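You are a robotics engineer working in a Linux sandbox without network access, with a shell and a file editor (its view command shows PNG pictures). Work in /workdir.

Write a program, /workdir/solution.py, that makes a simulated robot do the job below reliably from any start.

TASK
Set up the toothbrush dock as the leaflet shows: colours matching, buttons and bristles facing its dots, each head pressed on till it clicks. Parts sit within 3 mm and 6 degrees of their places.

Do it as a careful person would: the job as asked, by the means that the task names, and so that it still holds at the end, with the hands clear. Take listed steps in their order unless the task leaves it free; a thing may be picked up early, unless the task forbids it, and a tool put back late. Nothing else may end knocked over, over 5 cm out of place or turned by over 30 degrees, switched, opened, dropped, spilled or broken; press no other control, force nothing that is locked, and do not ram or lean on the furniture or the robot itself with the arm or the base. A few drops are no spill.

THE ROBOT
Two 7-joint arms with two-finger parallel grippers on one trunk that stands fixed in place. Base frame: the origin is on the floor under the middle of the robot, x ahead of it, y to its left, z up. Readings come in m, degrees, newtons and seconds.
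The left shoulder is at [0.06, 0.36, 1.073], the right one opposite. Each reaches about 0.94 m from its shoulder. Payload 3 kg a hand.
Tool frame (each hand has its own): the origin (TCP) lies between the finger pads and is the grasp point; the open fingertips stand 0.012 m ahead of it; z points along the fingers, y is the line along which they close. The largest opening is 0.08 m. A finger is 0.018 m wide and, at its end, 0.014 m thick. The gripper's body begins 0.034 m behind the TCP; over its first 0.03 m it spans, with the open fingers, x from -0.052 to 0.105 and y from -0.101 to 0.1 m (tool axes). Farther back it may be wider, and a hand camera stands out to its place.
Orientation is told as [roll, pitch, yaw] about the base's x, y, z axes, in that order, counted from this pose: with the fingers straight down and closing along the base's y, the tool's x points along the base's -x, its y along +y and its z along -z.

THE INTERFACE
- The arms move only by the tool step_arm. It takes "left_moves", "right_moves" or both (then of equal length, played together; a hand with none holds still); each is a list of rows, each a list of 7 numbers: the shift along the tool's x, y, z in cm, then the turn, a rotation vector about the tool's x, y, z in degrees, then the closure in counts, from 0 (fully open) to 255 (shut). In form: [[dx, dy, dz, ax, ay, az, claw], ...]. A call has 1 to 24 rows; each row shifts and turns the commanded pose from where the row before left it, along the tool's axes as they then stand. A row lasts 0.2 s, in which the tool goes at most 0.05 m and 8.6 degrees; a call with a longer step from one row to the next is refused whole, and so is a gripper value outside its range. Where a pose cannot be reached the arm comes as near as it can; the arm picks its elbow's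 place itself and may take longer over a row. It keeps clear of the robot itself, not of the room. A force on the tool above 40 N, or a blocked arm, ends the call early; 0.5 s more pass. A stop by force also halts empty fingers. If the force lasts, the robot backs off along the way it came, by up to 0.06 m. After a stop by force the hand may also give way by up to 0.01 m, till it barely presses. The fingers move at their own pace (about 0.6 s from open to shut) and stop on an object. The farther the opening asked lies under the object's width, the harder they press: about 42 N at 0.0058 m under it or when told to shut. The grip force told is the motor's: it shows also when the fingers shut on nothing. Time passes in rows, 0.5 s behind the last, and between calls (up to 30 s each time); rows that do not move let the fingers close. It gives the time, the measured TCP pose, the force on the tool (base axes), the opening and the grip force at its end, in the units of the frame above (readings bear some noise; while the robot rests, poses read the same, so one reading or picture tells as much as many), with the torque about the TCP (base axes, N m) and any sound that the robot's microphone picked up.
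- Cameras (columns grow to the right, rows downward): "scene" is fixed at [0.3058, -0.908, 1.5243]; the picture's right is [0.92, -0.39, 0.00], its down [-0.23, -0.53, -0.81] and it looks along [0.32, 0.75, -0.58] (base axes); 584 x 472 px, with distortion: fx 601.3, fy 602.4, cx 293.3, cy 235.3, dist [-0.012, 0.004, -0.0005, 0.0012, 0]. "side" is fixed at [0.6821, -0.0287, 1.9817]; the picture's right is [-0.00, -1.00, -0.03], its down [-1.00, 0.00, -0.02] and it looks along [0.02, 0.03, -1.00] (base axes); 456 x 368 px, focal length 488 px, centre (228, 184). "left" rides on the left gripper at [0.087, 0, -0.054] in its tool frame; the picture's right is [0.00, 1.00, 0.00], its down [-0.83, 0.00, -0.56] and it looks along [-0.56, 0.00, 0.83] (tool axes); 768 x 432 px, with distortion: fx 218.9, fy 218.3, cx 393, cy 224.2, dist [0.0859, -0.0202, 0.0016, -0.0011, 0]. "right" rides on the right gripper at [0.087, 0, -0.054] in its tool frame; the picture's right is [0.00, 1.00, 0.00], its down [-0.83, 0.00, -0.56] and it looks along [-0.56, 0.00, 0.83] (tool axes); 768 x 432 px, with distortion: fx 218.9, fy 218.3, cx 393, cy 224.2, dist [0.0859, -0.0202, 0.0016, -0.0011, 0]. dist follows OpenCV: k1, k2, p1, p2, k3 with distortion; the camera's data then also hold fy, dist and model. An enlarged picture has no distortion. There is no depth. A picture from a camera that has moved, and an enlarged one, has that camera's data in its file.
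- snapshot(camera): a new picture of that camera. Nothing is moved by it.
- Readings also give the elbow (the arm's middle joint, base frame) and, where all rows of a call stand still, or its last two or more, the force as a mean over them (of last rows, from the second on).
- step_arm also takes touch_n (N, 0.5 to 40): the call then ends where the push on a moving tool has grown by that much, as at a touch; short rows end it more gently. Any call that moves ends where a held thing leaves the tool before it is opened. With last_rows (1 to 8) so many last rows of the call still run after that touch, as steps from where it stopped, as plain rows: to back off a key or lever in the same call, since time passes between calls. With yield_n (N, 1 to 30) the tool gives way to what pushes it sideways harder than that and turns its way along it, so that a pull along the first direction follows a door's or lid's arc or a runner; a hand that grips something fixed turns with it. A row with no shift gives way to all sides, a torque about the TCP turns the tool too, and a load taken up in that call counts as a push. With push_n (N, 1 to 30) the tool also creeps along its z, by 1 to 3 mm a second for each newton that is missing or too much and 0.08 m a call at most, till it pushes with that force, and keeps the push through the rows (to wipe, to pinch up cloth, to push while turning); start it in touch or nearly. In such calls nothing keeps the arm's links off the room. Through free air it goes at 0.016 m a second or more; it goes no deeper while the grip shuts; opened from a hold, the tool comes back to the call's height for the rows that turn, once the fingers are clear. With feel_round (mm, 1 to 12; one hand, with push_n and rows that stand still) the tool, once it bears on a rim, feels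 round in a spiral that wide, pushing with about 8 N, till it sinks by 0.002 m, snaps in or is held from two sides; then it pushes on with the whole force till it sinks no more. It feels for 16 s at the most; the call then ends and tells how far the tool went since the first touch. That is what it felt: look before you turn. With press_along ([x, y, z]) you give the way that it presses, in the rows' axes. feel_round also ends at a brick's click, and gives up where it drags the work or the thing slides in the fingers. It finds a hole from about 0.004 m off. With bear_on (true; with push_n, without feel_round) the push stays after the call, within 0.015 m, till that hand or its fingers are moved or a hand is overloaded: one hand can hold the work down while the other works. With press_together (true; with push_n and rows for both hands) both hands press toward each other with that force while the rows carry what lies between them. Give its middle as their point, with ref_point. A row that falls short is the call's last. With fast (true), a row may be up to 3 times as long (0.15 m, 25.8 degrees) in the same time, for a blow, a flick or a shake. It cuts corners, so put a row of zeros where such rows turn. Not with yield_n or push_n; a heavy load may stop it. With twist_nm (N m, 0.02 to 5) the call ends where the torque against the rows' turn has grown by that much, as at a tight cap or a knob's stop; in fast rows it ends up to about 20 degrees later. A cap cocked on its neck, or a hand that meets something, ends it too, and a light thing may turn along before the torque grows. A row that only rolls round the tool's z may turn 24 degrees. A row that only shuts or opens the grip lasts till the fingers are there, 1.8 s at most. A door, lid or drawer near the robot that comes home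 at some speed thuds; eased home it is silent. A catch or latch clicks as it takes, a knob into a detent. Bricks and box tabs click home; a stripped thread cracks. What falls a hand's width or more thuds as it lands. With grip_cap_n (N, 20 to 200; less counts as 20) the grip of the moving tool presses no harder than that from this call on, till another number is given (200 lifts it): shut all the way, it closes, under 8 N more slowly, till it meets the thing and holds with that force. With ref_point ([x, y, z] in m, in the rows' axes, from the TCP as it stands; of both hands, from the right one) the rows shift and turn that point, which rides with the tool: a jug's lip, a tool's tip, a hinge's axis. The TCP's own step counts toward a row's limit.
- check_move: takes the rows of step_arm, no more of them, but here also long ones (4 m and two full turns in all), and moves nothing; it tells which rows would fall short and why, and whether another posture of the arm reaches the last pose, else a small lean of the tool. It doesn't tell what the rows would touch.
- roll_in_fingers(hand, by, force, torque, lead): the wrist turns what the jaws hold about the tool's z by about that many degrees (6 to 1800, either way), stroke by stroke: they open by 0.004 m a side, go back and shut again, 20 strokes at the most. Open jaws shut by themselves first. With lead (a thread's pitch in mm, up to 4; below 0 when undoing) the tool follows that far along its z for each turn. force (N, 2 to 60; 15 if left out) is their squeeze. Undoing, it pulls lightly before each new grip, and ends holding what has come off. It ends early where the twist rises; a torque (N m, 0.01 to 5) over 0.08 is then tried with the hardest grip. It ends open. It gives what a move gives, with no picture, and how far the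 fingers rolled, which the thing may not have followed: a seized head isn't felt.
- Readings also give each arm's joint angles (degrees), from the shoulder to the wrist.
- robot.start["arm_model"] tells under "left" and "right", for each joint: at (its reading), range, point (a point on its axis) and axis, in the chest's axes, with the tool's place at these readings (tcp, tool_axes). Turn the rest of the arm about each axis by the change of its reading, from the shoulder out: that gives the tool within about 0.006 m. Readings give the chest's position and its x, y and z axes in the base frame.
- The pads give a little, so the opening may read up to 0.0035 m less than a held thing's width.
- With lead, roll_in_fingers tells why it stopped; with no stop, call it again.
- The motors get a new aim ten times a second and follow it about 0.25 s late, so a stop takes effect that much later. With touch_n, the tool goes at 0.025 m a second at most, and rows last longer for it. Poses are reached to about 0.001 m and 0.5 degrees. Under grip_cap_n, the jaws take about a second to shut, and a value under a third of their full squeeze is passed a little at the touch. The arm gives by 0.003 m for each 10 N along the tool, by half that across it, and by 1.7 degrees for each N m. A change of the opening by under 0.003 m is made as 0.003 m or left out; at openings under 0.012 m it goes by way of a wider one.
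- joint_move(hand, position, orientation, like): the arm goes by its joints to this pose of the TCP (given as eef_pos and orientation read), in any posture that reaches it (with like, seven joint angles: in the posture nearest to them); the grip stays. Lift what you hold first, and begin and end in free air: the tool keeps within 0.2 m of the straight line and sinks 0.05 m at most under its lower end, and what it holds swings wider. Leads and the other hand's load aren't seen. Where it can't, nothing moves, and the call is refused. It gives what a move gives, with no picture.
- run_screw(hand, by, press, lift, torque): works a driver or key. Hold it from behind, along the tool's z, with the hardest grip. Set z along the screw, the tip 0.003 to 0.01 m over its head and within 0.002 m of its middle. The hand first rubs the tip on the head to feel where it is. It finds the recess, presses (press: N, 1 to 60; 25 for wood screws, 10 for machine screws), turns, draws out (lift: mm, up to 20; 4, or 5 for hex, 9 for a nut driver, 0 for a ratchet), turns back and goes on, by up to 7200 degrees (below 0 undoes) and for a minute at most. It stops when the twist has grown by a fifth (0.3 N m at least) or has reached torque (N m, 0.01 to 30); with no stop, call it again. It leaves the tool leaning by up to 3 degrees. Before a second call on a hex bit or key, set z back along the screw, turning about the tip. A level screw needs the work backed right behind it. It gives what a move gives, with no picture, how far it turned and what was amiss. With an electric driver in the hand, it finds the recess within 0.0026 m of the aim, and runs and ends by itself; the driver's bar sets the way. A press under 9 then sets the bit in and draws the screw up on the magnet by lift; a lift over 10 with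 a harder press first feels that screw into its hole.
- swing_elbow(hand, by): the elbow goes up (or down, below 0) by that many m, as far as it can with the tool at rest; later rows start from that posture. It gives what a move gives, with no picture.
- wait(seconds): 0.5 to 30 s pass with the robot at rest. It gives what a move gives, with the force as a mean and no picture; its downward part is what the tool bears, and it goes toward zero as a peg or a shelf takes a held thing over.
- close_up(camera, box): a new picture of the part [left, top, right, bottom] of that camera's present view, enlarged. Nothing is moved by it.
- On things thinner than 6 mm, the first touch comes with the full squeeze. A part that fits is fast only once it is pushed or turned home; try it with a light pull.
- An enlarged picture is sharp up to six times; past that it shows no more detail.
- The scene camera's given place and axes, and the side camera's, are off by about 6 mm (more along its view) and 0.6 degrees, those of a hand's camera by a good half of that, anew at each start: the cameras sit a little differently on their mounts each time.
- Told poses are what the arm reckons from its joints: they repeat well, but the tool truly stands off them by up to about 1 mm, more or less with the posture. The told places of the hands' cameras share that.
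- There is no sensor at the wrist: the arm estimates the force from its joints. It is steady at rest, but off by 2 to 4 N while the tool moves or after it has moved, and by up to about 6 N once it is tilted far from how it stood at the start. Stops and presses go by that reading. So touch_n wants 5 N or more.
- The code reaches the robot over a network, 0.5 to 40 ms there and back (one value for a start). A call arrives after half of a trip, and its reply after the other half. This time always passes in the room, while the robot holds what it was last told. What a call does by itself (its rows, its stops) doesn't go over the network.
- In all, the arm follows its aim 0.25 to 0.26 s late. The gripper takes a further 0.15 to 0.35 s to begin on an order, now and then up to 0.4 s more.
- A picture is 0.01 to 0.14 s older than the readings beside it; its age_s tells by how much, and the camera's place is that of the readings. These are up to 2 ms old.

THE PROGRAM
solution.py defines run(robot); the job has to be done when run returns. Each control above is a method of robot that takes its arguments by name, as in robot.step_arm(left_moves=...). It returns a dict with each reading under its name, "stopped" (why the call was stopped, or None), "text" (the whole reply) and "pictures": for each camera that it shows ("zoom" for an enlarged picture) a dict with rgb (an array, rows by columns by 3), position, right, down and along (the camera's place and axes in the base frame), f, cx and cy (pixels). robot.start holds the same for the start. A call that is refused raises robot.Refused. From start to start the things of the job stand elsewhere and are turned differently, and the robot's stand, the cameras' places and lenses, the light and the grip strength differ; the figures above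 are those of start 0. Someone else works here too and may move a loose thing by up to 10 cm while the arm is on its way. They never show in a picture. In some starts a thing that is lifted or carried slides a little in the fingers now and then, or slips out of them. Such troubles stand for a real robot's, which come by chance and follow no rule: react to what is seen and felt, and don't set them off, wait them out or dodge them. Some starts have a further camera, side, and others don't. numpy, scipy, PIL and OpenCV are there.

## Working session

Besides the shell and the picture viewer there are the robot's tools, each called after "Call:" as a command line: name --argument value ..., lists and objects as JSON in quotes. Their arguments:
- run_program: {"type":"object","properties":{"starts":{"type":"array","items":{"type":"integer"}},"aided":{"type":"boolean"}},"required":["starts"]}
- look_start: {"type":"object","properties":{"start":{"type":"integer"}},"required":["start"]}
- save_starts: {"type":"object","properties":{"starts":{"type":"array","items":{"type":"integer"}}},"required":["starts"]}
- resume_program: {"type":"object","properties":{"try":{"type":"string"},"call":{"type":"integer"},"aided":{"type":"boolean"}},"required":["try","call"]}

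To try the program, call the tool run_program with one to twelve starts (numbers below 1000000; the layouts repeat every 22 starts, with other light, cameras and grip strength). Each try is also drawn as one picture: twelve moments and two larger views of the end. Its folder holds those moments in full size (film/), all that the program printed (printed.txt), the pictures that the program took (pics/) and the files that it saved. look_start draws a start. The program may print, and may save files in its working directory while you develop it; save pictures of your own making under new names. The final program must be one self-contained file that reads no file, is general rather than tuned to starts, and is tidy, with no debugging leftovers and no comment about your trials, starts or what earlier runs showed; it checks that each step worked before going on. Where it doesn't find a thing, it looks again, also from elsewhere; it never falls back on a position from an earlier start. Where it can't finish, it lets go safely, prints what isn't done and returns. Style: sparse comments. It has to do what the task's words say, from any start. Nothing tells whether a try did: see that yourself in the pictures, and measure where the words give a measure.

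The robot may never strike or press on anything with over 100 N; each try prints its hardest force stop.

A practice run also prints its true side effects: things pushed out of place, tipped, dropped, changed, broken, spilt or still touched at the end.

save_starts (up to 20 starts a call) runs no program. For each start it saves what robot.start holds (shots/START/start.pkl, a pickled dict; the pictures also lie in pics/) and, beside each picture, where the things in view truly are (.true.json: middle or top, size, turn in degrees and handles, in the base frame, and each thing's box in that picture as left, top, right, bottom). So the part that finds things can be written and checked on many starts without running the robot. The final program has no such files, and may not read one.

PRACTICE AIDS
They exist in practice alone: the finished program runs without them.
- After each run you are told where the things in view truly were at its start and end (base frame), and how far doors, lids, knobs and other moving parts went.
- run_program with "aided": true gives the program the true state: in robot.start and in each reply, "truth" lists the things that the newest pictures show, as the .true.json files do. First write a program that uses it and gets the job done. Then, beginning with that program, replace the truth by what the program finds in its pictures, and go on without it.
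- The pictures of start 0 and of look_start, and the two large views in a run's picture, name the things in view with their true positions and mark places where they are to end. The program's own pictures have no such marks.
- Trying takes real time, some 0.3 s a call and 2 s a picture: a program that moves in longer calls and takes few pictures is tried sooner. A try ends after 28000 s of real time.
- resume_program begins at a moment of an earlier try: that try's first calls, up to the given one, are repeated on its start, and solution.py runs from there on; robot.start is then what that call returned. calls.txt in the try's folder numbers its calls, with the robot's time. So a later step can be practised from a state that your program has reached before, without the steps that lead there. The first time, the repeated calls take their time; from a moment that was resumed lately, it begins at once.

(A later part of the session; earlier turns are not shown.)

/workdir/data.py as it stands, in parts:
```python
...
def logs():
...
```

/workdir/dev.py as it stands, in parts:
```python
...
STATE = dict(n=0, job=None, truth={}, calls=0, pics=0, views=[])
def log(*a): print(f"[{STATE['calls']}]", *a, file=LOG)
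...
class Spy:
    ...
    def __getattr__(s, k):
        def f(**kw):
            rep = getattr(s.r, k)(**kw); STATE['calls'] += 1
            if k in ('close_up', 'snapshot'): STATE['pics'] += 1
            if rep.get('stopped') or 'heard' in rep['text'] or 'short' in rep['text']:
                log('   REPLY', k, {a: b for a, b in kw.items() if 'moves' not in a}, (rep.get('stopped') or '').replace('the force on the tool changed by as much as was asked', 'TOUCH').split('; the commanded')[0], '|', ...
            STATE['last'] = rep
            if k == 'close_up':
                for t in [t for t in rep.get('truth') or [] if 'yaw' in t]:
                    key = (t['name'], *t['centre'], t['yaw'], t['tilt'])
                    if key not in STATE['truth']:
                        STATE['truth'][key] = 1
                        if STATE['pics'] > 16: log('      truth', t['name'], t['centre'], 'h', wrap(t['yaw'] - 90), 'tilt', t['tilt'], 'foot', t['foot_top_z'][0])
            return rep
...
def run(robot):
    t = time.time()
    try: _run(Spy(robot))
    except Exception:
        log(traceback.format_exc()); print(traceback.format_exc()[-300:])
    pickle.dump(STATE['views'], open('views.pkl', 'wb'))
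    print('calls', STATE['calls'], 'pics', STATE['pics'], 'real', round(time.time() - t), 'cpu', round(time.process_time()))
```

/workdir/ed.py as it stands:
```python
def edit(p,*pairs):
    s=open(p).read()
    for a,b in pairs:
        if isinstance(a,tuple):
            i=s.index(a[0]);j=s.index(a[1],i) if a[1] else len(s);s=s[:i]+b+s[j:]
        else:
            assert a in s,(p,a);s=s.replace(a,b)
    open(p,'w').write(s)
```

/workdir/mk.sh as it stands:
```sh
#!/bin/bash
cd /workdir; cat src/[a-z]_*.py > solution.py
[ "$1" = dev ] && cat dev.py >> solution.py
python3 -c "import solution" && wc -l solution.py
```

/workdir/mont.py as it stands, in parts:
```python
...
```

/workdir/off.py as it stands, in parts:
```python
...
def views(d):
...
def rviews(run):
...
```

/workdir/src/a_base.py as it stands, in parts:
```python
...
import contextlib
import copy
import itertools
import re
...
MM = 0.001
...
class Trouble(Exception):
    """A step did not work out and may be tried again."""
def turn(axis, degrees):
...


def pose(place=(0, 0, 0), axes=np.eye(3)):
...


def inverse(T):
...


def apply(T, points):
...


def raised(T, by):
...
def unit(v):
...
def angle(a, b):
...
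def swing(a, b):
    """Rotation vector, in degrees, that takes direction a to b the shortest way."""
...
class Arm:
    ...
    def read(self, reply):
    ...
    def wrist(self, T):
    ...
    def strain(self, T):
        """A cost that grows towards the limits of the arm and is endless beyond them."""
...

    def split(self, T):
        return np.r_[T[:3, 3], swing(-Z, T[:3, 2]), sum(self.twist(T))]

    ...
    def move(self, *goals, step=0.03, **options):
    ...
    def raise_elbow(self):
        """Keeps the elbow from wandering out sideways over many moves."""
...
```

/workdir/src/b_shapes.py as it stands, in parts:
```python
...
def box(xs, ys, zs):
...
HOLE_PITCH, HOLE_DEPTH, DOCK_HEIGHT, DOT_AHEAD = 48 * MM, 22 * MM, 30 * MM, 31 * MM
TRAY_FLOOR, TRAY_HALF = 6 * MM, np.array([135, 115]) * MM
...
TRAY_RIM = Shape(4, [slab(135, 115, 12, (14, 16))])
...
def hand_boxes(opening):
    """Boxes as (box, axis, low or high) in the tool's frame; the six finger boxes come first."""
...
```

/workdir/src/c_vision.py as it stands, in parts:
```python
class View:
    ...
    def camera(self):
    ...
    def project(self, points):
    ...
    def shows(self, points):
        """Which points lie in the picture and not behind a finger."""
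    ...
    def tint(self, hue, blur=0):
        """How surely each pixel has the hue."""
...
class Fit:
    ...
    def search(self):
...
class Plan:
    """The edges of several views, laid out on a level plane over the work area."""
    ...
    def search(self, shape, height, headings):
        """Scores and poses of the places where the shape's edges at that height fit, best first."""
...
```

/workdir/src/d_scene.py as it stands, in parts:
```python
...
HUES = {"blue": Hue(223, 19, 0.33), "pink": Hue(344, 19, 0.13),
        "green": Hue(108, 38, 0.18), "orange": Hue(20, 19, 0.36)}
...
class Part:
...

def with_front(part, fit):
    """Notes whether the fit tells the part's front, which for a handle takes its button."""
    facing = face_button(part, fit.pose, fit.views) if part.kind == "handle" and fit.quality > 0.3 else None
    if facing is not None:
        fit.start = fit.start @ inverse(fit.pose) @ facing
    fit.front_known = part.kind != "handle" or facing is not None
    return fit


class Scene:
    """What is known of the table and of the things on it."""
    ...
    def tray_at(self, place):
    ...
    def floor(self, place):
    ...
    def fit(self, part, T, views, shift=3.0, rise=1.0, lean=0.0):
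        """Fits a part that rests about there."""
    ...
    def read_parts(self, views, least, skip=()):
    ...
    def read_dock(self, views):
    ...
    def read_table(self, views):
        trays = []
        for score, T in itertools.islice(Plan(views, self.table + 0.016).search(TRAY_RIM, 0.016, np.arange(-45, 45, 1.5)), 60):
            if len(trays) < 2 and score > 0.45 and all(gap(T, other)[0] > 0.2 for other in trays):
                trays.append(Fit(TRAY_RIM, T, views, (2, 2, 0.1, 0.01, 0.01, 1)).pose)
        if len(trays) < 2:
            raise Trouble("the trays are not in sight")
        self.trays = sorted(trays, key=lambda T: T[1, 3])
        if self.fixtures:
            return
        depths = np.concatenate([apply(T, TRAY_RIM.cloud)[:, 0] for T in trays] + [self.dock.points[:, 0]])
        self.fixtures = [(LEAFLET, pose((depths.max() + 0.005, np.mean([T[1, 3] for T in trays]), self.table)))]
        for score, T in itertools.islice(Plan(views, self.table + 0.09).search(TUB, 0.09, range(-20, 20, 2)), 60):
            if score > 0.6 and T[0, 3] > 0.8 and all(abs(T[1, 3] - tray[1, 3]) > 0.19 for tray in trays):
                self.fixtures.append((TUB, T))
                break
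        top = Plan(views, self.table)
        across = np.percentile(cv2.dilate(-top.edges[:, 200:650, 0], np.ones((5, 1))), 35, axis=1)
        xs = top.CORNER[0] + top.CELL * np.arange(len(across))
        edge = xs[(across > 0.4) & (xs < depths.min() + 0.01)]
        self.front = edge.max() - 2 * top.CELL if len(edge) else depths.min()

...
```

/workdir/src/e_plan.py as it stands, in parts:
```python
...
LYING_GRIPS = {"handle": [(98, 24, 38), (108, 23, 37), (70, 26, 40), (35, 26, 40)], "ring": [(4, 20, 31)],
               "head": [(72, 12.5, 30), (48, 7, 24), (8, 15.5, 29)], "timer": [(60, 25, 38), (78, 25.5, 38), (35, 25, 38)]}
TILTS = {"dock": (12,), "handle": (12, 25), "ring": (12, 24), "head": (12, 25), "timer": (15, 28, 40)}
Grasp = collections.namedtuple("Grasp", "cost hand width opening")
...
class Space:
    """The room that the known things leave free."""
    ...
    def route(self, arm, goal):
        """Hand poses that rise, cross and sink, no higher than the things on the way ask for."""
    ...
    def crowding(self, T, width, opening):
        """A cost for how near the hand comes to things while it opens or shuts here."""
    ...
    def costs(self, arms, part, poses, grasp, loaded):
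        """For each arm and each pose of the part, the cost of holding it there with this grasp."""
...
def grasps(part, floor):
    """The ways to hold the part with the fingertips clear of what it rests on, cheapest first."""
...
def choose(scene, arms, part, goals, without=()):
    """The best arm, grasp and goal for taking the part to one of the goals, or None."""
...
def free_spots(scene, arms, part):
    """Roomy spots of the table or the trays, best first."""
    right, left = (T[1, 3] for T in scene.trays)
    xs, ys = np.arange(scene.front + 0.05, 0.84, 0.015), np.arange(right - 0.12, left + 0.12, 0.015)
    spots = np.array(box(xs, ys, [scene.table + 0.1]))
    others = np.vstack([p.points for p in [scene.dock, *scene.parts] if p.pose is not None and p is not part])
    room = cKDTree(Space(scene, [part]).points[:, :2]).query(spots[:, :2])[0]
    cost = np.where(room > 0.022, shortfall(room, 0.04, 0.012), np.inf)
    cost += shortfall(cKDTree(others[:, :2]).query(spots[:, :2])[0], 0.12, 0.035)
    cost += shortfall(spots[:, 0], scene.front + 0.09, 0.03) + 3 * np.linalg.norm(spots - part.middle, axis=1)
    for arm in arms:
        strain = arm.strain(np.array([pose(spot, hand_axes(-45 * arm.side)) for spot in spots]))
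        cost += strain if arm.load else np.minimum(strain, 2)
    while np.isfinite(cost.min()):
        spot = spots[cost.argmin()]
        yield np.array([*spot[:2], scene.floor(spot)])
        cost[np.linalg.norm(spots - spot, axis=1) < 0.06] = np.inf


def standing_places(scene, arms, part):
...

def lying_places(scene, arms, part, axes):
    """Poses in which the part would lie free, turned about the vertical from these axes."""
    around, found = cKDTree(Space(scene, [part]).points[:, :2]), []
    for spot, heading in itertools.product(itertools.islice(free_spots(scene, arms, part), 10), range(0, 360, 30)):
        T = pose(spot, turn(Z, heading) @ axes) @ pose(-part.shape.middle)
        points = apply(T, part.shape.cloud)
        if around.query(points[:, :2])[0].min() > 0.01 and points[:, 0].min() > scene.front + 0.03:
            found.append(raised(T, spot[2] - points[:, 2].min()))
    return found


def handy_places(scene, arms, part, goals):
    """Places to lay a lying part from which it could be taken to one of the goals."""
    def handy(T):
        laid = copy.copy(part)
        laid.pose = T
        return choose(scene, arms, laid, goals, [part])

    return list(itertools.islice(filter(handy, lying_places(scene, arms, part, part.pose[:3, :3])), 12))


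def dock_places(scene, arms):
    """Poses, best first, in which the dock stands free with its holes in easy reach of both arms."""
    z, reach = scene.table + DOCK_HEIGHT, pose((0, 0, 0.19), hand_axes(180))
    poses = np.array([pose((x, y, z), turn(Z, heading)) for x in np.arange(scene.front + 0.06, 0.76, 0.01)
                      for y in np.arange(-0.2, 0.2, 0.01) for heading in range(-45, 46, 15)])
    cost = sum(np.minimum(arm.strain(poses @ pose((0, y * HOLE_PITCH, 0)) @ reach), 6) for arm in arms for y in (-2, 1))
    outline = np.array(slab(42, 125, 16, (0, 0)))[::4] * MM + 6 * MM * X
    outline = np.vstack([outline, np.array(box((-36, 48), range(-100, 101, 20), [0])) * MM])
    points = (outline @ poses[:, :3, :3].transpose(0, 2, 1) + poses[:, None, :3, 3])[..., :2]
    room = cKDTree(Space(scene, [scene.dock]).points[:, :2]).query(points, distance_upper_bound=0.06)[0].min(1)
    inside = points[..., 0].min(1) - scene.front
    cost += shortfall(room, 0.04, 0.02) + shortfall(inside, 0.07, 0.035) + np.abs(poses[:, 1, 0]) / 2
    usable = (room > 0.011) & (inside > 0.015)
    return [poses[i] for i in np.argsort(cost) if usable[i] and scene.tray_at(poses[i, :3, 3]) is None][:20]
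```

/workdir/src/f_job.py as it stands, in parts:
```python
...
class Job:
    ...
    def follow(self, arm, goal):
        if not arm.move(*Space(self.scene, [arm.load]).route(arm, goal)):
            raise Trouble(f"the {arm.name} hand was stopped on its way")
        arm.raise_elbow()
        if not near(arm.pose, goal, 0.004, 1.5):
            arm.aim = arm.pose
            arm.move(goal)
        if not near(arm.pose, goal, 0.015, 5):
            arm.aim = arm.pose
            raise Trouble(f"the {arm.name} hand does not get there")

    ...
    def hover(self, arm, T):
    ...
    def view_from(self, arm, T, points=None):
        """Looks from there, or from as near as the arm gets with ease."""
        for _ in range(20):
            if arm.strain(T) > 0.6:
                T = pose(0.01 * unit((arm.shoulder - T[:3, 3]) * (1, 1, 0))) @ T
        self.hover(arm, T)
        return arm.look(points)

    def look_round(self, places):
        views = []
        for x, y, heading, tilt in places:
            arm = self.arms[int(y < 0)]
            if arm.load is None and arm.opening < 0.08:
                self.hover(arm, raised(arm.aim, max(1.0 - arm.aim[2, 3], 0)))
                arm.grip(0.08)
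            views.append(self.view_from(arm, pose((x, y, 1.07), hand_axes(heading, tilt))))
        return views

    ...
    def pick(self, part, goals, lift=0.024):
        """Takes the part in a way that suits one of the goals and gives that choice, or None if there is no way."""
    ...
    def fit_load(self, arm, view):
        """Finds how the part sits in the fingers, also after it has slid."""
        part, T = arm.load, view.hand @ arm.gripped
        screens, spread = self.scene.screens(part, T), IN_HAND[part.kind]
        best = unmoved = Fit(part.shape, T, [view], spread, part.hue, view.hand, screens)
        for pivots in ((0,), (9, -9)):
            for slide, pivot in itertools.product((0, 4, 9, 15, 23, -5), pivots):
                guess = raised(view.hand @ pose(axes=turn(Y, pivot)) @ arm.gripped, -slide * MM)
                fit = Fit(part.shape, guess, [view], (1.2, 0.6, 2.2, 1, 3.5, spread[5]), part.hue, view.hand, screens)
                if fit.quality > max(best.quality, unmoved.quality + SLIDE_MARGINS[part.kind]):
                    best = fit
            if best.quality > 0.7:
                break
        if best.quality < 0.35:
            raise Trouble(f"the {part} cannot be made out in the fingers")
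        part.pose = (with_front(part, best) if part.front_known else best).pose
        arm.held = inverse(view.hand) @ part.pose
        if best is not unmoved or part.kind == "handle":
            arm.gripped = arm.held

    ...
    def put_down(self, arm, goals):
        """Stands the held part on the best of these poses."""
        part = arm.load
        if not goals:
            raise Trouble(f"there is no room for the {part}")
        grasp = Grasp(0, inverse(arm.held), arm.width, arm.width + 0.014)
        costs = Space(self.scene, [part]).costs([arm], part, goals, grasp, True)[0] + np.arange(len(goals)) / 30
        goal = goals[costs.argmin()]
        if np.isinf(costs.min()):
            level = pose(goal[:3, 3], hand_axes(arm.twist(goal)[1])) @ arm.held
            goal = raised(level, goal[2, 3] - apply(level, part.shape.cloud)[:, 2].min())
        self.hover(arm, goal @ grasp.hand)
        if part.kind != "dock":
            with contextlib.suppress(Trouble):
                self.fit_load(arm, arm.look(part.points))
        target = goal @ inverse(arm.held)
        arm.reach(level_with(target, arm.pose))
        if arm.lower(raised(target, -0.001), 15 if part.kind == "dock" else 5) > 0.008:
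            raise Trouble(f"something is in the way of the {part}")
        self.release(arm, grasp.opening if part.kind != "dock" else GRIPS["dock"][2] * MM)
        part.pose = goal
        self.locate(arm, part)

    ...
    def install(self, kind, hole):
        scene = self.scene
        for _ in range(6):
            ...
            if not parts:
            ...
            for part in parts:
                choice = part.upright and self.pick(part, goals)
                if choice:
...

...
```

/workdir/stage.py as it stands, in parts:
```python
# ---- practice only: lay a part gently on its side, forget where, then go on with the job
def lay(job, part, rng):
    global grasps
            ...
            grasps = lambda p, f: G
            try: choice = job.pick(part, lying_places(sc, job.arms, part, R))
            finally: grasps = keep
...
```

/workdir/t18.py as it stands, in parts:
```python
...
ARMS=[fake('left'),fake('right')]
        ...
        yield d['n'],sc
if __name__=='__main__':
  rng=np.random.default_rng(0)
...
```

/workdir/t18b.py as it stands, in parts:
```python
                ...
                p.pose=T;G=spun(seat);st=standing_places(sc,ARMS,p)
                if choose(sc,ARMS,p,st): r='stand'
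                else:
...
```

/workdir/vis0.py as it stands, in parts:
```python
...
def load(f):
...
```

```bash
cd /workdir && cat data.py; python3 -c "
from data import *
print([d['n'] for d in logs()])"; sed -n 12,80p off.py
```

```text
import pickle,glob,cv2,numpy as np,re
def logs():
    fs=sorted(glob.glob('runs/01[01]_start*/log.pkl'),key=lambda f:int(re.search(r'start(\d+)',f).group(1)))
    for f in fs:
        d=pickle.load(open(f,'rb'))
        for e in d['log']: e['pic']['rgb']=cv2.imdecode(e['pic']['rgb'],1)
        d['n']=int(re.search(r'start(\d+)',f).group(1))
        yield d
[0, 1, 2, 3, 4, 5, 8, 9, 13, 15, 17, 19]
        a=arms[e['arm']];a.pose=e['pose'];a.width=e['width'];v=View(a,e['pic']);v.tag=e['tag'];out.append(v)
    return arms,out
def tpose(t):
    n=t['name'];c=np.array(t['centre']);R=turn(Z,t['yaw']-90)
    if 'dock' in n: return pose(c+R@[-.006,0,.015],R)
    if n=='brush head': c=c-R@[.0017,0,0]
    return pose([c[0],c[1],t['foot_top_z'][0]],R)
def err(T,t):
    G=tpose(t);return np.round(np.r_[(T[:3,3]-G[:3,3])*1000,wrap(bearing(T[:3,0])-bearing(G[:3,0]))],1)
def draw(v,items,k=1):
    im=cv2.resize(np.clip(v.rgb[:,:,::-1],0,255).astype(np.uint8),None,fx=k,fy=k,interpolation=cv2.INTER_CUBIC)
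    for sh,T in items:
        s=Sighting(v,sh,T,T,())
        for p in s.pixels[:s.count]: cv2.circle(im,(int(((p[0]+.5)*k-.5)*16),int(((p[1]+.5)*k-.5)*16)),14,(0,0,255),-1,cv2.LINE_AA,4)
    return im
def cal(d):
    arms,V=views(d);m=pickle.load(open('mounts.pkl','rb'))[d['n']]
    for h in arms: arms[h].mount=m[h]
    return arms,V
def ortho(v,T,hx,hy,res):
    xs=np.arange(hx,-hx,-res);ys=np.arange(hy,-hy,-res);Yy,Xx=np.meshgrid(ys,xs)
    return np.clip(v.sample(v.project(apply(T,np.dstack([Xx,Yy,0*Xx])))),0,255).astype(np.uint8)[:,:,::-1].copy()
def mkscene(d,arms,V):
    sc=Scene();K=d['known'];S=[v for v in V if v.tag=='survey']
    sc.dock=tpose(K['toothbrush dock']);sc.front=.51
    sc.trays=[tpose(K[n]) for n in('handle tray','brush head tray') if n in K]
    for h,a in arms.items():
        G=np.array([[x,y,.74] for x in np.arange(.62,.85,.01) for y in np.arange(-.5,.5,.01)])
        px=np.vstack([v.pick(v.rgb,v.project(G[v.shows(G)])) for v in S if v.arm is a]);l=px.sum(1);m=px[(l>np.percentile(l,50))&(l<np.percentile(l,80))].mean(0)
        a.gains=np.float32(m.mean()/m)
    return sc,S
def truths(K,p):
    n={'handle':f'{p.colour} toothbrush handle','ring':f'{p.colour} marker ring','head':'brush head','timer':'sand timer'}[p.kind]
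    return [t for t in K.values() if t['name']==n]
import json
CAMROT=np.array([[0,1,0],[-.8276,0,-.5613],[-.5613,0,.8276]]).T
def fview(f,arm,width=0.08):
    c=json.load(open(f.replace('.png','.json')));c['rgb']=cv2.imread(f)[:,:,::-1]
    arm.pose=np.eye(4);arm.width=width;v=View(arm,c);v.hand=v.told@inverse(pose(CAMERA_PLACE,CAMROT));return v
def run8():
    L,R=FA('left'),FA('right');P='runs/008_start7/pics/%03d_zoom.png'
    C=[fview(P%i,R) for i in(17,19,23,26,28)]+[fview(P%i,L) for i in(32,35,39,41,43)]
    T=tpose(dict(name='dock',centre=[0.676,0.007,0.755],yaw=-27))
    for it in range(2): T=calibrate([Fit(DOCK_FACE,T,[v],[5,5,4,.5,.5,1.5] if it==0 else [1,1,1,.3,.3,.5]) for v in C],T)
    for a in(L,R): a.gains=np.float32([.94,1,1.07])
    return L,R,P
def rviews(run):
    out=[];T={}
    lines=[l for l in open(f'runs/{run}/log.txt') if ' truth ' in l]
    for e in pickle.load(open(f'runs/{run}/views.pkl','rb')):
        a=FA(e['arm']);a.mount=e['mount'];a.gains=e['gains'];a.width=e['opening']
        t=e['told'];v=View(a,dict(rgb=cv2.imdecode(e['png'],1)[:,:,::-1],f=e['f'],cx=e['c'][0],cy=e['c'][1],position=t[:3,3],right=t[:3,0],down=t[:3,1],along=t[:3,2]))
        v.hand=e['hand'];v.n=e['n'];v.e=e;v.truth=e.get('truth')
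        if v.truth is None and run.startswith('013'):
            K={t['name']:t for t in json.load(open(glob.glob('shots/0/pics/*side.true.json')[0]))['things']}
            for l in lines:
                m=re.match(r'\[(\d+)\]\s+truth (.*) (\[.*\]) h (\S+) tilt (\S+) foot (\S+)',l)
                if int(m[1])<=v.n: K[m[2]]=dict(name=m[2],centre=eval(m[3]),yaw=float(m[4])+90,tilt=float(m[5]),foot_top_z=[float(m[6]),0])
            v.truth=list(K.values())
        out.append(v)
    return out
```

```bash
cd /workdir && cat > t21.py <<'E'
from t18 import *
def rscene(run):
    V=rviews(run);last={v.arm.name:v.arm for v in V}
    for v in V[:6]: v.arm=last[v.arm.name]
    sc=Scene();sc.table=V[-1].e['things'][0][1][2,3]-DOCK_HEIGHT
    sc.read_dock(V[:6]);sc.read_table(V[:6]);sc.read_parts(V[:6],.45)
    return sc,{v.n:v for v in V}
def put(sc,v):
    for p,(nm,T,h) in zip([sc.dock,*sc.parts],v.e['things']): p.pose=T;p.hole=h
def why(sc,part,H,held,w,arm):
    for o in (w+.014,w+.0055):
        g=Grasp(0,inverse(held),w,o);S=Space(sc,[part])
        print(S.costs([arm],part,H,g,True).round(1))
        for T in H[:8]:
            T=T@g.hand;b=hand_boxes(o);print('  ',(T[2,3]+(b*T[2,:3,None]).min(2).sum(1)-sc.floor(T[:3,3]))[:6].min().round(4),arm.strain(T),S.crowding(T,w,o))
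if __name__=='__main__':
    sc,V=rscene('024_start28');part=sc.parts[-1];put(sc,V[641])
    st=standing_places(sc,ARMS,part);H=handy_places(sc,ARMS,part,st)
    print(len(H),[apply(T,part.shape.middle).round(3).tolist() for T in H])
    put(sc,V[648]);why(sc,part,H,V[648].e['held'][1],.0238,ARMS[0])
E
timeout 500 python3 t21.py
```

```text
4 [[0.684, 0.34, 0.76], [0.594, 0.43, 0.754], [0.579, 0.37, 0.754], [0.579, 0.37, 0.754]]
[[1.2 inf inf inf]]
   0.001 0.0 1.1771210023269105
   0.001 0.0 inf
   0.001 0.0003529477471893319 inf
   0.001 0.0 inf
[[0.9 2.9 2.7 3. ]]
   0.001 0.0 0.8796725867830754
   0.001 0.0 2.8835284948280524
   0.001 0.0003529477471893319 2.709086400031569
   0.001 0.0 2.976340115491863
```

```bash
cd /workdir && cat > solution.py <<'E'
def run(robot):
    print(robot.start["text"][:1500])
    robot.snapshot(camera="scene"); robot.snapshot(camera="right")
    try: robot.snapshot(camera="side")
    except Exception as e: print(e)
    print(robot.start.get("arm_model",{}).get("left",{}).get("range"))
E
```

```text
(no output)
```

Call:
resume_program --try "024_start31" --call 576

```text
start 31: the program ran to its end; ended at 1079 s after 3 calls; force stops 0; side effects: tb timer is still touched; airer is still touched; picture: runs/025_start31/film.png
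truly, at the start (base frame, m): toothbrush dock middle [0.733, -0.098, 0.755], turned 12.0 degrees; blue toothbrush handle middle [0.75, 0.214, 0.82], turned -86.0 degrees; blue marker ring middle [0.616, -0.464, 0.75], turned 120.0 degrees; pink toothbrush handle middle [0.631, 0.142, 0.82], turned -151.0 degrees; pink marker ring middle [0.678, -0.475, 0.75], turned -47.0 degrees; green toothbrush handle middle [0.71, 0.111, 0.82], turned -101.0 degrees; green marker ring middle [0.601, -0.308, 0.75], turned -90.0 degrees; orange toothbrush handle middle [0.67, 0.245, 0.82], turned -61.0 degrees; orange marker ring middle [0.642, -0.386, 0.75], turned -43.0 degrees; sand timer middle [0.809, 0.132, 0.791], turned -111.0 degrees; brush head middle [0.72, -0.308, 0.792], turned -110.0 degrees; brush head middle [0.719, -0.357, 0.792], turned -75.0 degrees; brush head middle [0.719, -0.406, 0.792], turned -55.0 degrees; brush head middle [0.719, -0.453, 0.792], turned -100.0 degrees; brush head tray middle [0.661, -0.381, 0.753], turned -90.0 degrees; handle tray middle [0.73, 0.163, 0.753], turned -111.0 degrees
truly, at the end (base frame, m): toothbrush dock middle [0.609, -0.09, 0.755], turned 90.0 degrees; blue toothbrush handle middle [0.603, -0.186, 0.822], turned 89.0 degrees; blue marker ring middle [0.603, -0.185, 0.87], turned 143.0 degrees; pink toothbrush handle middle [0.603, -0.138, 0.822], turned 91.0 degrees; pink marker ring middle [0.603, -0.138, 0.87], turned -17.0 degrees; green toothbrush handle middle [0.603, -0.091, 0.822], turned 88.0 degrees; green marker ring middle [0.604, -0.091, 0.87], turned -66.0 degrees; orange toothbrush handle middle [0.604, -0.042, 0.822], turned 91.0 degrees; orange marker ring middle [0.604, -0.042, 0.87], turned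 1.0 degrees; sand timer middle [0.631, 0.204, 0.834], turned 130.0 degrees; brush head middle [0.606, -0.042, 0.917], turned 90.0 degrees; brush head middle [0.605, -0.091, 0.917], turned 91.0 degrees; brush head middle [0.605, -0.138, 0.918], turned 90.0 degrees; brush head middle [0.605, -0.186, 0.917], turned 90.0 degrees; handle tray middle [0.73, 0.163, 0.753], turned -111.0 degrees; brush head tray middle [0.664, -0.381, 0.753], turned -90.0 degrees
clock: 1078.9
left_eef_pos: [0.6092, 0.1999, 0.8588]
left_orientation: [29.2, -11.4, -137.6]
left_force: [-0.8, -0.2, 0.4]
left_torque: [0.33, 0.18, 0.12]
left_grip_width: 0.0252
left_gripper_force: 34.6
left_joint angles: [-47.3, 39.5, 55.6, 133.5, -15.8, 9.7, -121.6]
left_elbow: [0.2709, 0.488, 1.287]
right_eef_pos: [0.4508, -0.3775, 1.0783]
right_orientation: [0.4, 0.2, -0.5]
right_force: [-0.4, -1.9, -0.6]
right_torque: [0.29, -0.02, 0.05]
right_grip_width: 0.0794
right_gripper_force: 0.1
right_joint angles: [-13.7, -28.3, 10.2, 145.4, 5.8, 62.9, -6.9]
right_elbow: [-0.012, -0.327, 1.3901]
left joints allow a turn about the tool's z of: [120.0, -290.0]
the left forearm leant on something, up to 29 N
chest position: [-0.0002, -0.0003, 1.073]
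chest axes: [[1.0, 0.0, 0.0001], [0.0, 1.0, 0.0002], [-0.0001, -0.0002, 1.0]]
stops so far: 1
stopped in row 16 (left hand): the arm was blocked; the commanded pose is now the measured one
[[-164.0, 164.0], [-99.0, 99.0], [-164.0, 164.0], [6.0, 174.0], [-164.0, 164.0], [-33.0, 179.0], [-209.0, 119.0]]
```

```bash
cd /workdir && python3 - <<'E'
from ed import edit
edit('src/f_job.py',
('''        if not arm.move(*Space(self.scene, [arm.load]).route(arm, goal)):
            raise Trouble(f"the {arm.name} hand was stopped on its way")
        arm.raise_elbow()
''','''        route = Space(self.scene, [arm.load]).route(arm, goal)
        # A steep hand draws the elbow sideways fast, so it goes in short legs.
        leg = 5 if max(angle(T[:3, 2], -Z) for T in route) > 30 else len(route)
        for i in range(0, len(route), leg):
            arrived = arm.move(*route[i:i + leg])
            arm.raise_elbow()
            if not arrived:
                raise Trouble(f"the {arm.name} hand was stopped on its way")
'''),
('''        """Looks from there, or from as near as the arm gets with ease."""
        for _ in range(20):
            if arm.strain(T) > 0.6:
                T = pose(0.01 * unit((arm.shoulder - T[:3, 3]) * (1, 1, 0))) @ T
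        self.hover(arm, T)
''','''        self.hover(arm, arm.eased(T))
'''),
('self.hover(arm, raised(arm.aim, max(1.0 - arm.aim[2, 3], 0)))','self.hover(arm, arm.eased(raised(arm.aim, max(1.0 - arm.aim[2, 3], 0))))'),
(('        grasp = Grasp(0, inverse(arm.held), arm.width, arm.width + 0.014)','        if np.isinf(costs.min()):'),
'''        space, hand = Space(self.scene, [part]), inverse(arm.held)
        ways = [Grasp(cost, hand, arm.width, arm.width + more * MM) for cost, more in ((0, 14), (1.5, 6))]
        landings = [raised(T, 2 * MM) for T in goals]
        costs = np.array([way.cost + space.costs([arm], part, landings, way, True)[0] for way in ways])
        i, k = np.unravel_index((costs + np.arange(len(goals)) / 30).argmin(), costs.shape)
        grasp, goal = ways[i], goals[k]
'''))
edit('src/a_base.py',('''    def split(self''','''    def eased(self, T):
        """The pose, drawn towards the shoulder if the arm would have to stretch."""
        for _ in range(20):
            if np.linalg.norm(self.wrist(T) - self.shoulder) > 0.693:
                T = pose(0.01 * unit((self.shoulder - T[:3, 3]) * (1, 1, 0))) @ T
        return T

    def split(self'''))
edit('src/e_plan.py',('np.arange(scene.front + 0.05, 0.84, 0.015)','np.arange(scene.front + 0.05, 0.82, 0.015)'))
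edit('dev.py',("            STATE['last'] = rep\n","""            STATE['last'] = rep
            for l in rep['text'].splitlines():
                if 'leant' in l or 'thud' in l: log('   NOTE', l); print('NOTE', STATE['calls'], l)
            if 'left_elbow' in rep:
                STATE['el'] = max(STATE.get('el', (0,)), (round(rep['left_elbow'][1], 3), STATE['calls'])); STATE['er'] = min(STATE.get('er', (0,)), (round(rep['right_elbow'][1], 3), STATE['calls']))
"""),("'cpu', round(time.process_time()))","'cpu', round(time.process_time()), 'elbows', STATE['el'], STATE['er'])"))
E
cat > t22.py <<'E'
from t21 import *
sc,V=rscene('024_start28');part=sc.parts[-1];put(sc,V[max(V)])
print(part.pose.round(3))
st=standing_places(sc,ARMS,part);H=handy_places(sc,ARMS,part,st)
print(len(H),len(lying_places(sc,ARMS,part,part.pose[:3,:3])))
S=Space(sc,[part])
for g in grasps(part,sc.floor(part.middle)):
    c=S.costs(ARMS,part,[part.pose],g,False)
    if np.isfinite(c).any(): print(round(g.cost,1),(g.hand[:3,3]*1000).round(),g.opening,round(angle(g.hand[:3,2],-Z)),c.ravel().round(1), S.costs(ARMS,part,H,g,True).min(1) if H else '')
E
timeout 500 python3 t22.py
```

```text
[[-0.106  0.711  0.695  0.61 ]
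 [ 0.108  0.704 -0.702  0.386]
 [-0.988  0.001 -0.151  0.773]
 [ 0.     0.     0.     1.   ]]
0 20
0.0 [ 0.  0. 60.] 0.038 75 [2.2 inf] 
0.0 [ 0.  0. 60.] 0.038 90 [ 1. inf] 
0.0 [ 0.  0. 60.] 0.038 105 [ 1. inf] 
0.0 [ 0.  0. 60.] 0.038 120 [2.3 inf] 
1.5 [ 0.  0. 60.] 0.0305 75 [1.6 inf] 
1.5 [ 0.  0. 60.] 0.0305 90 [0.8 inf] 
1.5 [ 0.  0. 60.] 0.0305 105 [0.4 inf] 
1.5 [ 0.  0. 60.] 0.0305 120 [1.3 inf] 
```

```bash
cd /workdir && for r in 22 25 31 73; do grep "truth sand timer" runs/024_start$r/log.txt | tail -1; done; ls runs/024_start28/v064[01]* runs/024_start31/v0570* runs/024_start22/v05[5-9]*; python3 mont.py /tmp/m.png 3 520 runs/024_start28/v0641* runs/024_start31/v0570* runs/024_start34/v0509*
```

```text
[618]       truth sand timer [0.673, 0.116, 0.793] h 128.0 tilt 0 foot 0.748
[556]       truth sand timer [0.664, 0.116, 0.793] h 35.0 tilt 0 foot 0.748
[633]       truth sand timer [0.604, 0.006, 0.793] h 129.0 tilt 0 foot 0.748
[608]       truth sand timer [0.623, 0.057, 0.793] h 146.0 tilt 0 foot 0.748
runs/024_start22/v0550_held.jpg
runs/024_start22/v0556_locate.jpg
runs/024_start22/v0581_locate.jpg
runs/024_start22/v0589_held.jpg
runs/024_start22/v0596_locate.jpg
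runs/024_start22/v0599_locate.jpg
runs/024_start28/v0641_locate.jpg
runs/024_start31/v0570_locate.jpg
```

View /tmp/m.png

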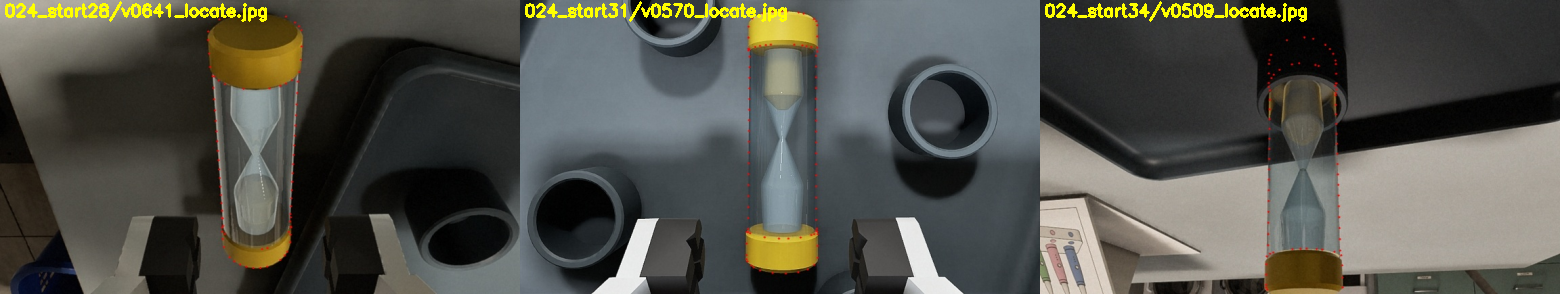

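```bash
cd /workdir && python3 - <<'E'
from ed import edit
edit('src/d_scene.py',
('''def with_front(part, fit):
    """Notes whether the fit tells the part's front, which for a handle takes its button."""
''','''def sand_at_foot(T, views):
    bulbs = apply(T, np.array([box([0], [0], range(z - 6, z + 7, 2)) for z in (24, 66)]) * MM)
    rgb = 1 + sum(view.pick(view.rgb, view.project(bulbs)).mean(1) for view in views)
    lower, upper = rgb[:, 0] / rgb[:, 2]
    return lower > upper


def with_front(part, fit):
    """Settles what the outline leaves open: a handle's front and a lying timer's foot."""
    if part.kind == "timer" and fit.quality > 0.3 and fit.pose[2, 2] < 0.5 and not sand_at_foot(fit.pose, fit.views):
        fit.start = fit.start @ pose(90 * MM * Z, turn(X, 180))
'''))
edit('src/f_job.py',('part.pose = (with_front(part, best) if part.front_known else best).pose','part.pose = (with_front(part, best) if part.kind == "handle" and part.front_known else best).pose'))
edit('src/e_plan.py',
(('def lying_places(','def dock_places('),'''def lying_places(scene, arms, part, axes):
    """Poses in which the part would lie free, turned about the vertical from these axes."""
    around = cKDTree(Space(scene, [part]).points[:, :2])
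    for spot, heading in itertools.product(itertools.islice(free_spots(scene, arms, part), 10), range(0, 360, 30)):
        T = pose(spot, turn(Z, heading) @ axes) @ pose(-part.shape.middle)
        points = apply(T, part.shape.cloud)
        if around.query(points[:, :2])[0].min() > 0.01 and points[:, 0].min() > scene.front + 0.03:
            yield raised(T, spot[2] - points[:, 2].min())


def handy_places(scene, arms, part, goals):
    """Places to lay a lying part from which it could be taken to one of the goals."""
    def handy(T):
        laid = Part(part.kind, part.colour)
        laid.pose = T
        return choose(scene, arms, laid, goals, [part])

    axis = part.pose[:3, 2]
    level = turn(swing(axis, axis * (1, 1, 0)), 1) @ part.pose[:3, :3]
    return list(itertools.islice(filter(handy, lying_places(scene, arms, part, level)), 12))


'''))
edit('src/a_base.py',('import copy\n',''))
edit('stage.py',('def lay(','import copy\ndef lay('),('lying_places(sc, job.arms, part, R))','list(lying_places(sc, job.arms, part, R)))'))
edit('t22.py',('len(lying_places(sc,ARMS,part,part.pose[:3,:3]))','0'))
E
cat >> t22.py <<'E'
for run in ('024_start28','024_start31','024_start34','024_start22','024_start73'):
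    for v in rviews(run):
        e=[T for n,T,h in v.e['things'] if n=='timer']
        if e and abs(e[0][2,2])<.3 and not v.e['held'] and v.shows(apply(e[0],part.shape.middle)[None])[0]:
            T=e[0];bulbs = apply(T, np.array([box([0], [0], range(z - 6, z + 7, 2)) for z in (24, 66)]) * MM)
            rgb = 1 + v.pick(v.rgb, v.project(bulbs)).mean(1);print(run,v.n,T[:3,2].round(1),(rgb[:,0]/rgb[:,2]).round(2))
E
timeout 500 python3 t22.py
```

```text
[[-0.106  0.711  0.695  0.61 ]
 [ 0.108  0.704 -0.702  0.386]
 [-0.988  0.001 -0.151  0.773]
 [ 0.     0.     0.     1.   ]]
0 0
0.0 [ 0.  0. 60.] 0.038 75 [2.2 inf] 
0.0 [ 0.  0. 60.] 0.038 90 [ 1. inf] 
0.0 [ 0.  0. 60.] 0.038 105 [ 1. inf] 
0.0 [ 0.  0. 60.] 0.038 120 [2.3 inf] 
1.5 [ 0.  0. 60.] 0.0305 75 [1.6 inf] 
1.5 [ 0.  0. 60.] 0.0305 90 [0.8 inf] 
1.5 [ 0.  0. 60.] 0.0305 105 [0.4 inf] 
1.5 [ 0.  0. 60.] 0.0305 120 [1.3 inf] 
024_start28 616 [0. 1. 0.] [1.38 0.92]
024_start28 641 [ 0. -1. -0.] [1.05 1.09]
024_start28 654 [ 0.7 -0.7  0. ] [1.27 1.1 ]
024_start28 658 [ 0.7 -0.7 -0.1] [0.91 1.16]
024_start28 660 [ 0.7 -0.7 -0.1] [0.92 1.34]
024_start28 662 [ 0.7 -0.7 -0.1] [0.94 1.34]
024_start28 666 [ 0.7 -0.7 -0.1] [0.91 1.17]
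024_start28 674 [ 0.7 -0.7 -0.2] [0.91 1.16]
024_start28 676 [ 0.7 -0.7 -0.2] [0.92 1.31]
024_start28 678 [ 0.7 -0.7 -0.2] [0.94 1.33]
024_start28 682 [ 0.7 -0.7 -0.2] [0.93 1.17]
024_start28 690 [ 0.7 -0.7 -0.2] [0.92 1.18]
024_start28 692 [ 0.7 -0.7 -0.2] [0.92 1.32]
024_start28 694 [ 0.7 -0.7 -0.2] [0.94 1.34]
024_start28 698 [ 0.7 -0.7 -0.2] [0.93 1.19]
024_start28 706 [ 0.7 -0.7 -0.2] [0.94 1.21]
024_start28 708 [ 0.7 -0.7 -0.2] [0.91 1.31]
024_start28 711 [ 0.7 -0.7 -0.2] [0.94 1.32]
024_start28 716 [ 0.7 -0.7 -0.2] [0.93 1.2 ]
024_start28 723 [ 0.7 -0.7 -0.2] [0.91 1.19]
024_start28 725 [ 0.7 -0.7 -0.2] [0.92 1.34]
024_start28 727 [ 0.7 -0.7 -0.2] [0.94 1.34]
024_start28 732 [ 0.7 -0.7 -0.2] [0.94 1.19]
024_start28 740 [ 0.7 -0.7 -0.2] [0.92 1.17]
024_start28 742 [ 0.7 -0.7 -0.2] [0.92 1.31]
024_start28 744 [ 0.7 -0.7 -0.2] [0.94 1.34]
024_start28 748 [ 0.7 -0.7 -0.2] [0.92 1.2 ]
024_start31 540 [-1.  0.  0.] [1.17 0.83]
024_start31 570 [-1. -0. -0.] [1.16 0.84]
024_start34 550 [ 0.4 -0.9  0. ] [1.42 0.95]
024_start34 552 [ 0.4 -0.9  0. ] [1.14 0.92]
024_start34 560 [ 0.4 -0.9  0. ] [1.33 1.03]
024_start34 566 [ 0.4 -0.9  0. ] [1.36 0.95]
024_start34 568 [ 0.4 -0.9  0. ] [1.15 0.92]
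024_start34 577 [ 0.4 -0.9  0. ] [1.3 1. ]
024_start34 583 [ 0.5 -0.9  0. ] [1.4  0.95]
024_start34 585 [ 0.5 -0.9  0. ] [1.15 0.93]
024_start34 594 [ 0.5 -0.9  0. ] [1.31 1.07]
024_start22 556 [0. 1. 0.] [1.31 0.86]
024_start22 581 [0. 1. 0.] [1.31 0.87]
024_start73 527 [-0. -1.  0.] [1.3  0.91]
024_start73 530 [ 0. -1. -0.] [1.12 0.92]
024_start73 544 [-1. -0. -0.] [1.13 0.93]
024_start73 571 [-1. -0. -0.] [1.31 0.91]
024_start73 574 [-1. -0. -0.] [1.31 0.91]
```

```bash
cd /workdir && python3 - <<'E'
from ed import edit
edit('src/d_scene.py',
(('def sand_at_foot','def with_front'),'''def sand_on_top(T, views):
    bulbs = apply(T, np.array([box([0], [0], range(z - 4, z + 5, 2)) for z in (26, 64)]) * MM)
    across = [view for view in views if abs(unit(view.camera[:3, 3] - bulbs.mean((0, 1))) @ T[:3, 2]) < 0.6]
    rgb = np.ones((2, 3)) + sum(view.pick(view.rgb, view.project(bulbs)).mean(1) for view in across)
    lower, upper = rgb[:, 0] / rgb[:, 2]
    return upper > 1.05 * lower


'''),('not sand_at_foot(','sand_on_top('))
edit('src/e_plan.py',('(78, 25.5, 38)','(83, 25.5, 38)'),('itertools.islice(free_spots(scene, arms, part), 10)','itertools.islice(free_spots(scene, arms, part), 16)'))
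edit('src/f_job.py',('choice = part.upright and self.pick(part, goals)','choice = (part.upright or kind == "timer") and self.pick(part, goals)'))
edit('t18b.py',("if choose(sc,ARMS,p,st): r='stand'","if kind=='timer' and choose(sc,ARMS,p,G): r='seat'\n                elif choose(sc,ARMS,p,st): r='stand'"))
E
sed -i '/^for run in/,$d' t22.py; timeout 500 python3 t22.py;  (timeout 500 python3 t18b.py 0 > /tmp/a0.txt 2>&1 & timeout 500 python3 t18b.py 9 > /tmp/a9.txt 2>&1; wait); cat /tmp/a0.txt /tmp/a9.txt
```

```text
[[-0.106  0.711  0.695  0.61 ]
 [ 0.108  0.704 -0.702  0.386]
 [-0.988  0.001 -0.151  0.773]
 [ 0.     0.     0.     1.   ]]
6 0
0.0 [ 0.  0. 60.] 0.038 75 [2.2 inf] [inf inf]
0.0 [ 0.  0. 60.] 0.038 90 [ 1. inf] [0.         0.01560221]
0.0 [ 0.  0. 60.] 0.038 105 [ 1. inf] [inf inf]
0.0 [ 0.  0. 60.] 0.038 120 [2.3 inf] [inf inf]
1.5 [ 0.  0. 60.] 0.0305 75 [1.6 inf] [inf inf]
1.5 [ 0.  0. 60.] 0.0305 90 [0.8 inf] [0. 0.]
1.5 [ 0.  0. 60.] 0.0305 105 [0.4 inf] [inf inf]
1.5 [ 0.  0. 60.] 0.0305 120 [1.3 inf] [inf inf]
0 handle 0 alone3 alone6 alone7 lay4 lay4 -2 46
0 handle 3 lay3 lay2 lay7 lay6 lay5 lay7 48
0 head 3 -6 stand -5 -8 stand lay4 46
0 head 0 lay11 lay9 lay11 lay10 lay10 lay11 80
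0 timer 4 lay7 lay7 lay9 seat lay4 lay7 40
handle 0.9166666666666666
head 0.75
timer 1.0
9 handle 0 lay12 -12 lay12 stand lay12 lay12 65
9 handle 3 -9 lay8 stand stand lay10 lay8 63
9 head 3 alone7 -7 lay12 lay12 lay11 lay7 146
9 head 0 -12 lay12 lay9 lay12 stand stand 87
9 timer 4 -12 lay11 lay12 -12 lay9 lay12 128
handle 0.8333333333333334
head 0.8333333333333334
timer 0.6666666666666666
```

```bash
cd /workdir && ./mk.sh && awk 'length>120 {print FILENAME": "FNR": "$0}' src/*.py; python3 -m pyflakes solution.py 2>&1 | head; python3 - <<'E'
import re,ast
s=open('/workdir/solution.py').read()
names=set(re.findall(r'def (\w+)',s))|set(re.findall(r'\b([A-Z_]{3,})\b',s))|set(re.findall(r'self\.(\w+)',s))
print([n for n in names if len(re.findall(r'\b'+n+r'\b',s))<2])
print('\n'.join(l for l in s.splitlines() if '#' in l))
E
```

```text
1557 solution.py
src/a_base.py: 238:             pixels = cv2.projectPoints(local, np.zeros(3), np.zeros(3), matrix, np.array(lens.get("dist", np.zeros(5))))[0]
src/c_vision.py: 196:         aligned = [(s.view.pick(s.view.edges(1), s.pixels[:s.count]) * doubled(s.normals)).sum(1) > 0.1 for s in sightings]
src/c_vision.py: 234:             yield best[cell], pose([*(self.CORNER + self.CELL * np.array(cell)), self.z - height], turn(Z, facing[cell]))
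src/d_scene.py: 94:         return next((i for i, T in enumerate(self.trays) if (np.abs(apply(inverse(T), place)[:2]) < TRAY_HALF).all()), None)
src/d_scene.py: 233:         standing = [(p, self.tray_at(p.middle)) for p in self.parts if p.pose is not None and p.kind != "ring" and p.upright]
src/d_scene.py: 258:                 seen[hole] = np.maximum(seen[hole], [view.pick(view.tint(h), view.project(points)).mean() for h in HUES.values()])
src/d_scene.py: 264:         for score, T in itertools.islice(Plan(views, self.table + 0.016).search(TRAY_RIM, 0.016, np.arange(-45, 45, 1.5)), 60):
src/e_plan.py: 7:                "head": [(72, 12.5, 30), (48, 7, 24), (8, 15.5, 29)], "timer": [(60, 25, 38), (83, 25.5, 38), (35, 25, 38)]}
python3.13: No module named pyflakes
['TM_CCORR', 'MORPH_CLOSE', '__str__', 'BORDER_REPLICATE', 'run', 'BORDER_CONSTANT', 'INTER_LINEAR', 'MORPH_ELLIPSE']
# Height of the grip on the part's axis, width there, and opening for the approach, in millimetres.
            # The camera should see the button or the bristles.
# Heights over the seat in millimetres: of the rim, of a free way in, and below which the part counts as in.
# How much better a part has to fit elsewhere in the fingers to count as having slid.
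# The hands' x, y, heading and tilt for each round of looking over the table.
        # A steep hand draws the elbow sideways fast, so it goes in short legs.
                    # The walls of its holes set the dock square to the fingers.
                # A touch on the rim tells the part's true height in the fingers.
```

```bash
cd /workdir && python3 - <<'E'
from ed import edit
edit('src/a_base.py',('''            pixels = cv2.projectPoints(local, np.zeros(3), np.zeros(3), matrix, np.array(lens.get("dist", np.zeros(5))))[0]
''','''            distortion = np.array(lens.get("dist", np.zeros(5)))
            pixels = cv2.projectPoints(local, np.zeros(3), np.zeros(3), matrix, distortion)[0]
'''))
edit('src/c_vision.py',('''.sum(1) > 0.1 for s in sightings]''','''.sum(1) > 0.1
                   for s in sightings]'''),
('''            yield best[cell], pose([*(self.CORNER + self.CELL * np.array(cell)), self.z - height], turn(Z, facing[cell]))
''','''            place = [*(self.CORNER + self.CELL * np.array(cell)), self.z - height]
            yield best[cell], pose(place, turn(Z, facing[cell]))
'''))
edit('src/d_scene.py',
('''        return next((i for i, T in enumerate(self.trays) if (np.abs(apply(inverse(T), place)[:2]) < TRAY_HALF).all()), None)
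''','''        within = [(np.abs(apply(inverse(T), place)[:2]) < TRAY_HALF).all() for T in self.trays]
        return within.index(True) if any(within) else None
'''),
('''        standing = [(p, self.tray_at(p.middle)) for p in self.parts if p.pose is not None and p.kind != "ring" and p.upright]
''','''        standing = [(p, self.tray_at(p.middle)) for p in self.parts
                    if p.pose is not None and p.kind != "ring" and p.upright]
'''),
('''                seen[hole] = np.maximum(seen[hole], [view.pick(view.tint(h), view.project(points)).mean() for h in HUES.values()])
''','''                tints = [view.pick(view.tint(hue), view.project(points)).mean() for hue in HUES.values()]
                seen[hole] = np.maximum(seen[hole], tints)
'''),
('''        trays = []
        for score, T in itertools.islice(Plan(views, self.table + 0.016).search(TRAY_RIM, 0.016, np.arange(-45, 45, 1.5)), 60):
''','''        trays, rims = [], Plan(views, self.table + 0.016).search(TRAY_RIM, 0.016, np.arange(-45, 45, 1.5))
        for score, T in itertools.islice(rims, 60):
'''))
edit('src/e_plan.py',(''' (8, 15.5, 29)], "timer"''',''' (8, 15.5, 29)],
               "timer"'''))
E
./mk.sh; python3 - <<'E'
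import pickle,glob,numpy as np,re
for f in sorted(glob.glob('/workdir/runs/0[12][049]_*/views.pkl')):
    if '/019' not in f and '/020' not in f and '/024' not in f: continue
    V=pickle.load(open(f,'rb'));H={};dock=None;heads={}
    for v in V:
        for t in v['truth'] or []:
            if t['name']=='toothbrush dock': dock=t
        for t in v['truth'] or []:
            if 'toothbrush handle' in t['name'] and abs(t['centre'][2]-.822)<.0011 and dock and np.hypot(t['centre'][0]-dock['centre'][0],t['centre'][1]-dock['centre'][1])<.11:
                d=int((t['yaw']-dock['yaw']+180)%360-180);L=H.setdefault(t['name'][:4],[])
                if not L or L[-1]!=d: L.append(d)
            if t['name']=='brush head' and abs(t['centre'][2]-.918)<.0021: heads[round((t['centre'][1]-dock['centre'][1])/.048)]=int((t['yaw']-dock['yaw']+180)%360-180)
    print(f.split('/')[3],H,[heads[k] for k in sorted(heads) if -3<k<2])
E
```

```text
1564 solution.py
019_start1 {'blue': [0], 'pink': [1], 'gree': [0], 'oran': [0]} [-1, -1, 0]
019_start11 {'blue': [0], 'pink': [1], 'gree': [0, 1], 'oran': [-1]} [0, -1, 0, 1]
019_start15 {'blue': [0, 1], 'pink': [0], 'gree': [-2], 'oran': [0]} [1, 1, 0, 0]
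019_start16 {'blue': [0], 'pink': [0], 'gree': [-2], 'oran': [0]} [0, 0, 0, 0]
019_start17 {'blue': [0], 'pink': [0], 'gree': [1], 'oran': [1]} [0, 0, 1]
019_start18 {'blue': [0], 'pink': [0], 'gree': [-1], 'oran': [1]} [0, 0, 0, 0]
019_start19 {'blue': [0], 'pink': [0], 'gree': [-2], 'oran': [0]} [1, -1, -1, 0]
019_start35 {'blue': [-1], 'pink': [-1], 'gree': [0, 1], 'oran': [1]} [0, 0, 0, 0]
020_start22 {'blue': [0], 'pink': [1], 'gree': [-2, -1], 'oran': [1]} [0, 1, 1, 0]
020_start24 {'blue': [0], 'pink': [0], 'gree': [-2], 'oran': [0, -1]} [0, 0, 0, 1]
020_start25 {'blue': [0], 'pink': [1, 0], 'gree': [-1], 'oran': [-1]} [0, 1, 1, 1]
020_start26 {'blue': [0], 'pink': [1], 'gree': [-1], 'oran': [-2]} [0, 0, 0, 0]
020_start27 {'blue': [0], 'pink': [1], 'gree': [-2], 'oran': [1]} [-1, 0, -1, -1]
020_start29 {'blue': [1, 0], 'pink': [0], 'gree': [-1], 'oran': [1]} [0, 0, 0, 0]
020_start31 {'blue': [-1], 'pink': [1], 'gree': [-3], 'oran': [-1]} [0, 0, -1, 0]
020_start32 {'blue': [0], 'pink': [0], 'gree': [-2], 'oran': [1]} [0, -1, 0, 0]
024_start22 {'blue': [0], 'pink': [0], 'gree': [-2, -3], 'oran': [1, 0]} [-1, 0, 2, 0]
024_start25 {'blue': [0], 'pink': [0], 'gree': [-1], 'oran': [-2, -1]} [-1, -1, 0, -1]
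024_start28 {'blue': [0], 'pink': [0], 'gree': [-2, -3], 'oran': [1, -2]} [-1, 0, 3, 0]
024_start31 {'blue': [-1], 'pink': [1], 'gree': [-2], 'oran': [-1, 1]} [0, 0, 1, 0]
024_start34 {'blue': [0], 'pink': [1, 0], 'gree': [-2], 'oran': [1]} [0, 0, -1, -1]
024_start73 {'blue': [0], 'pink': [1], 'gree': [-2], 'oran': [-2, 1]} [0, 0, -1, 0]
```

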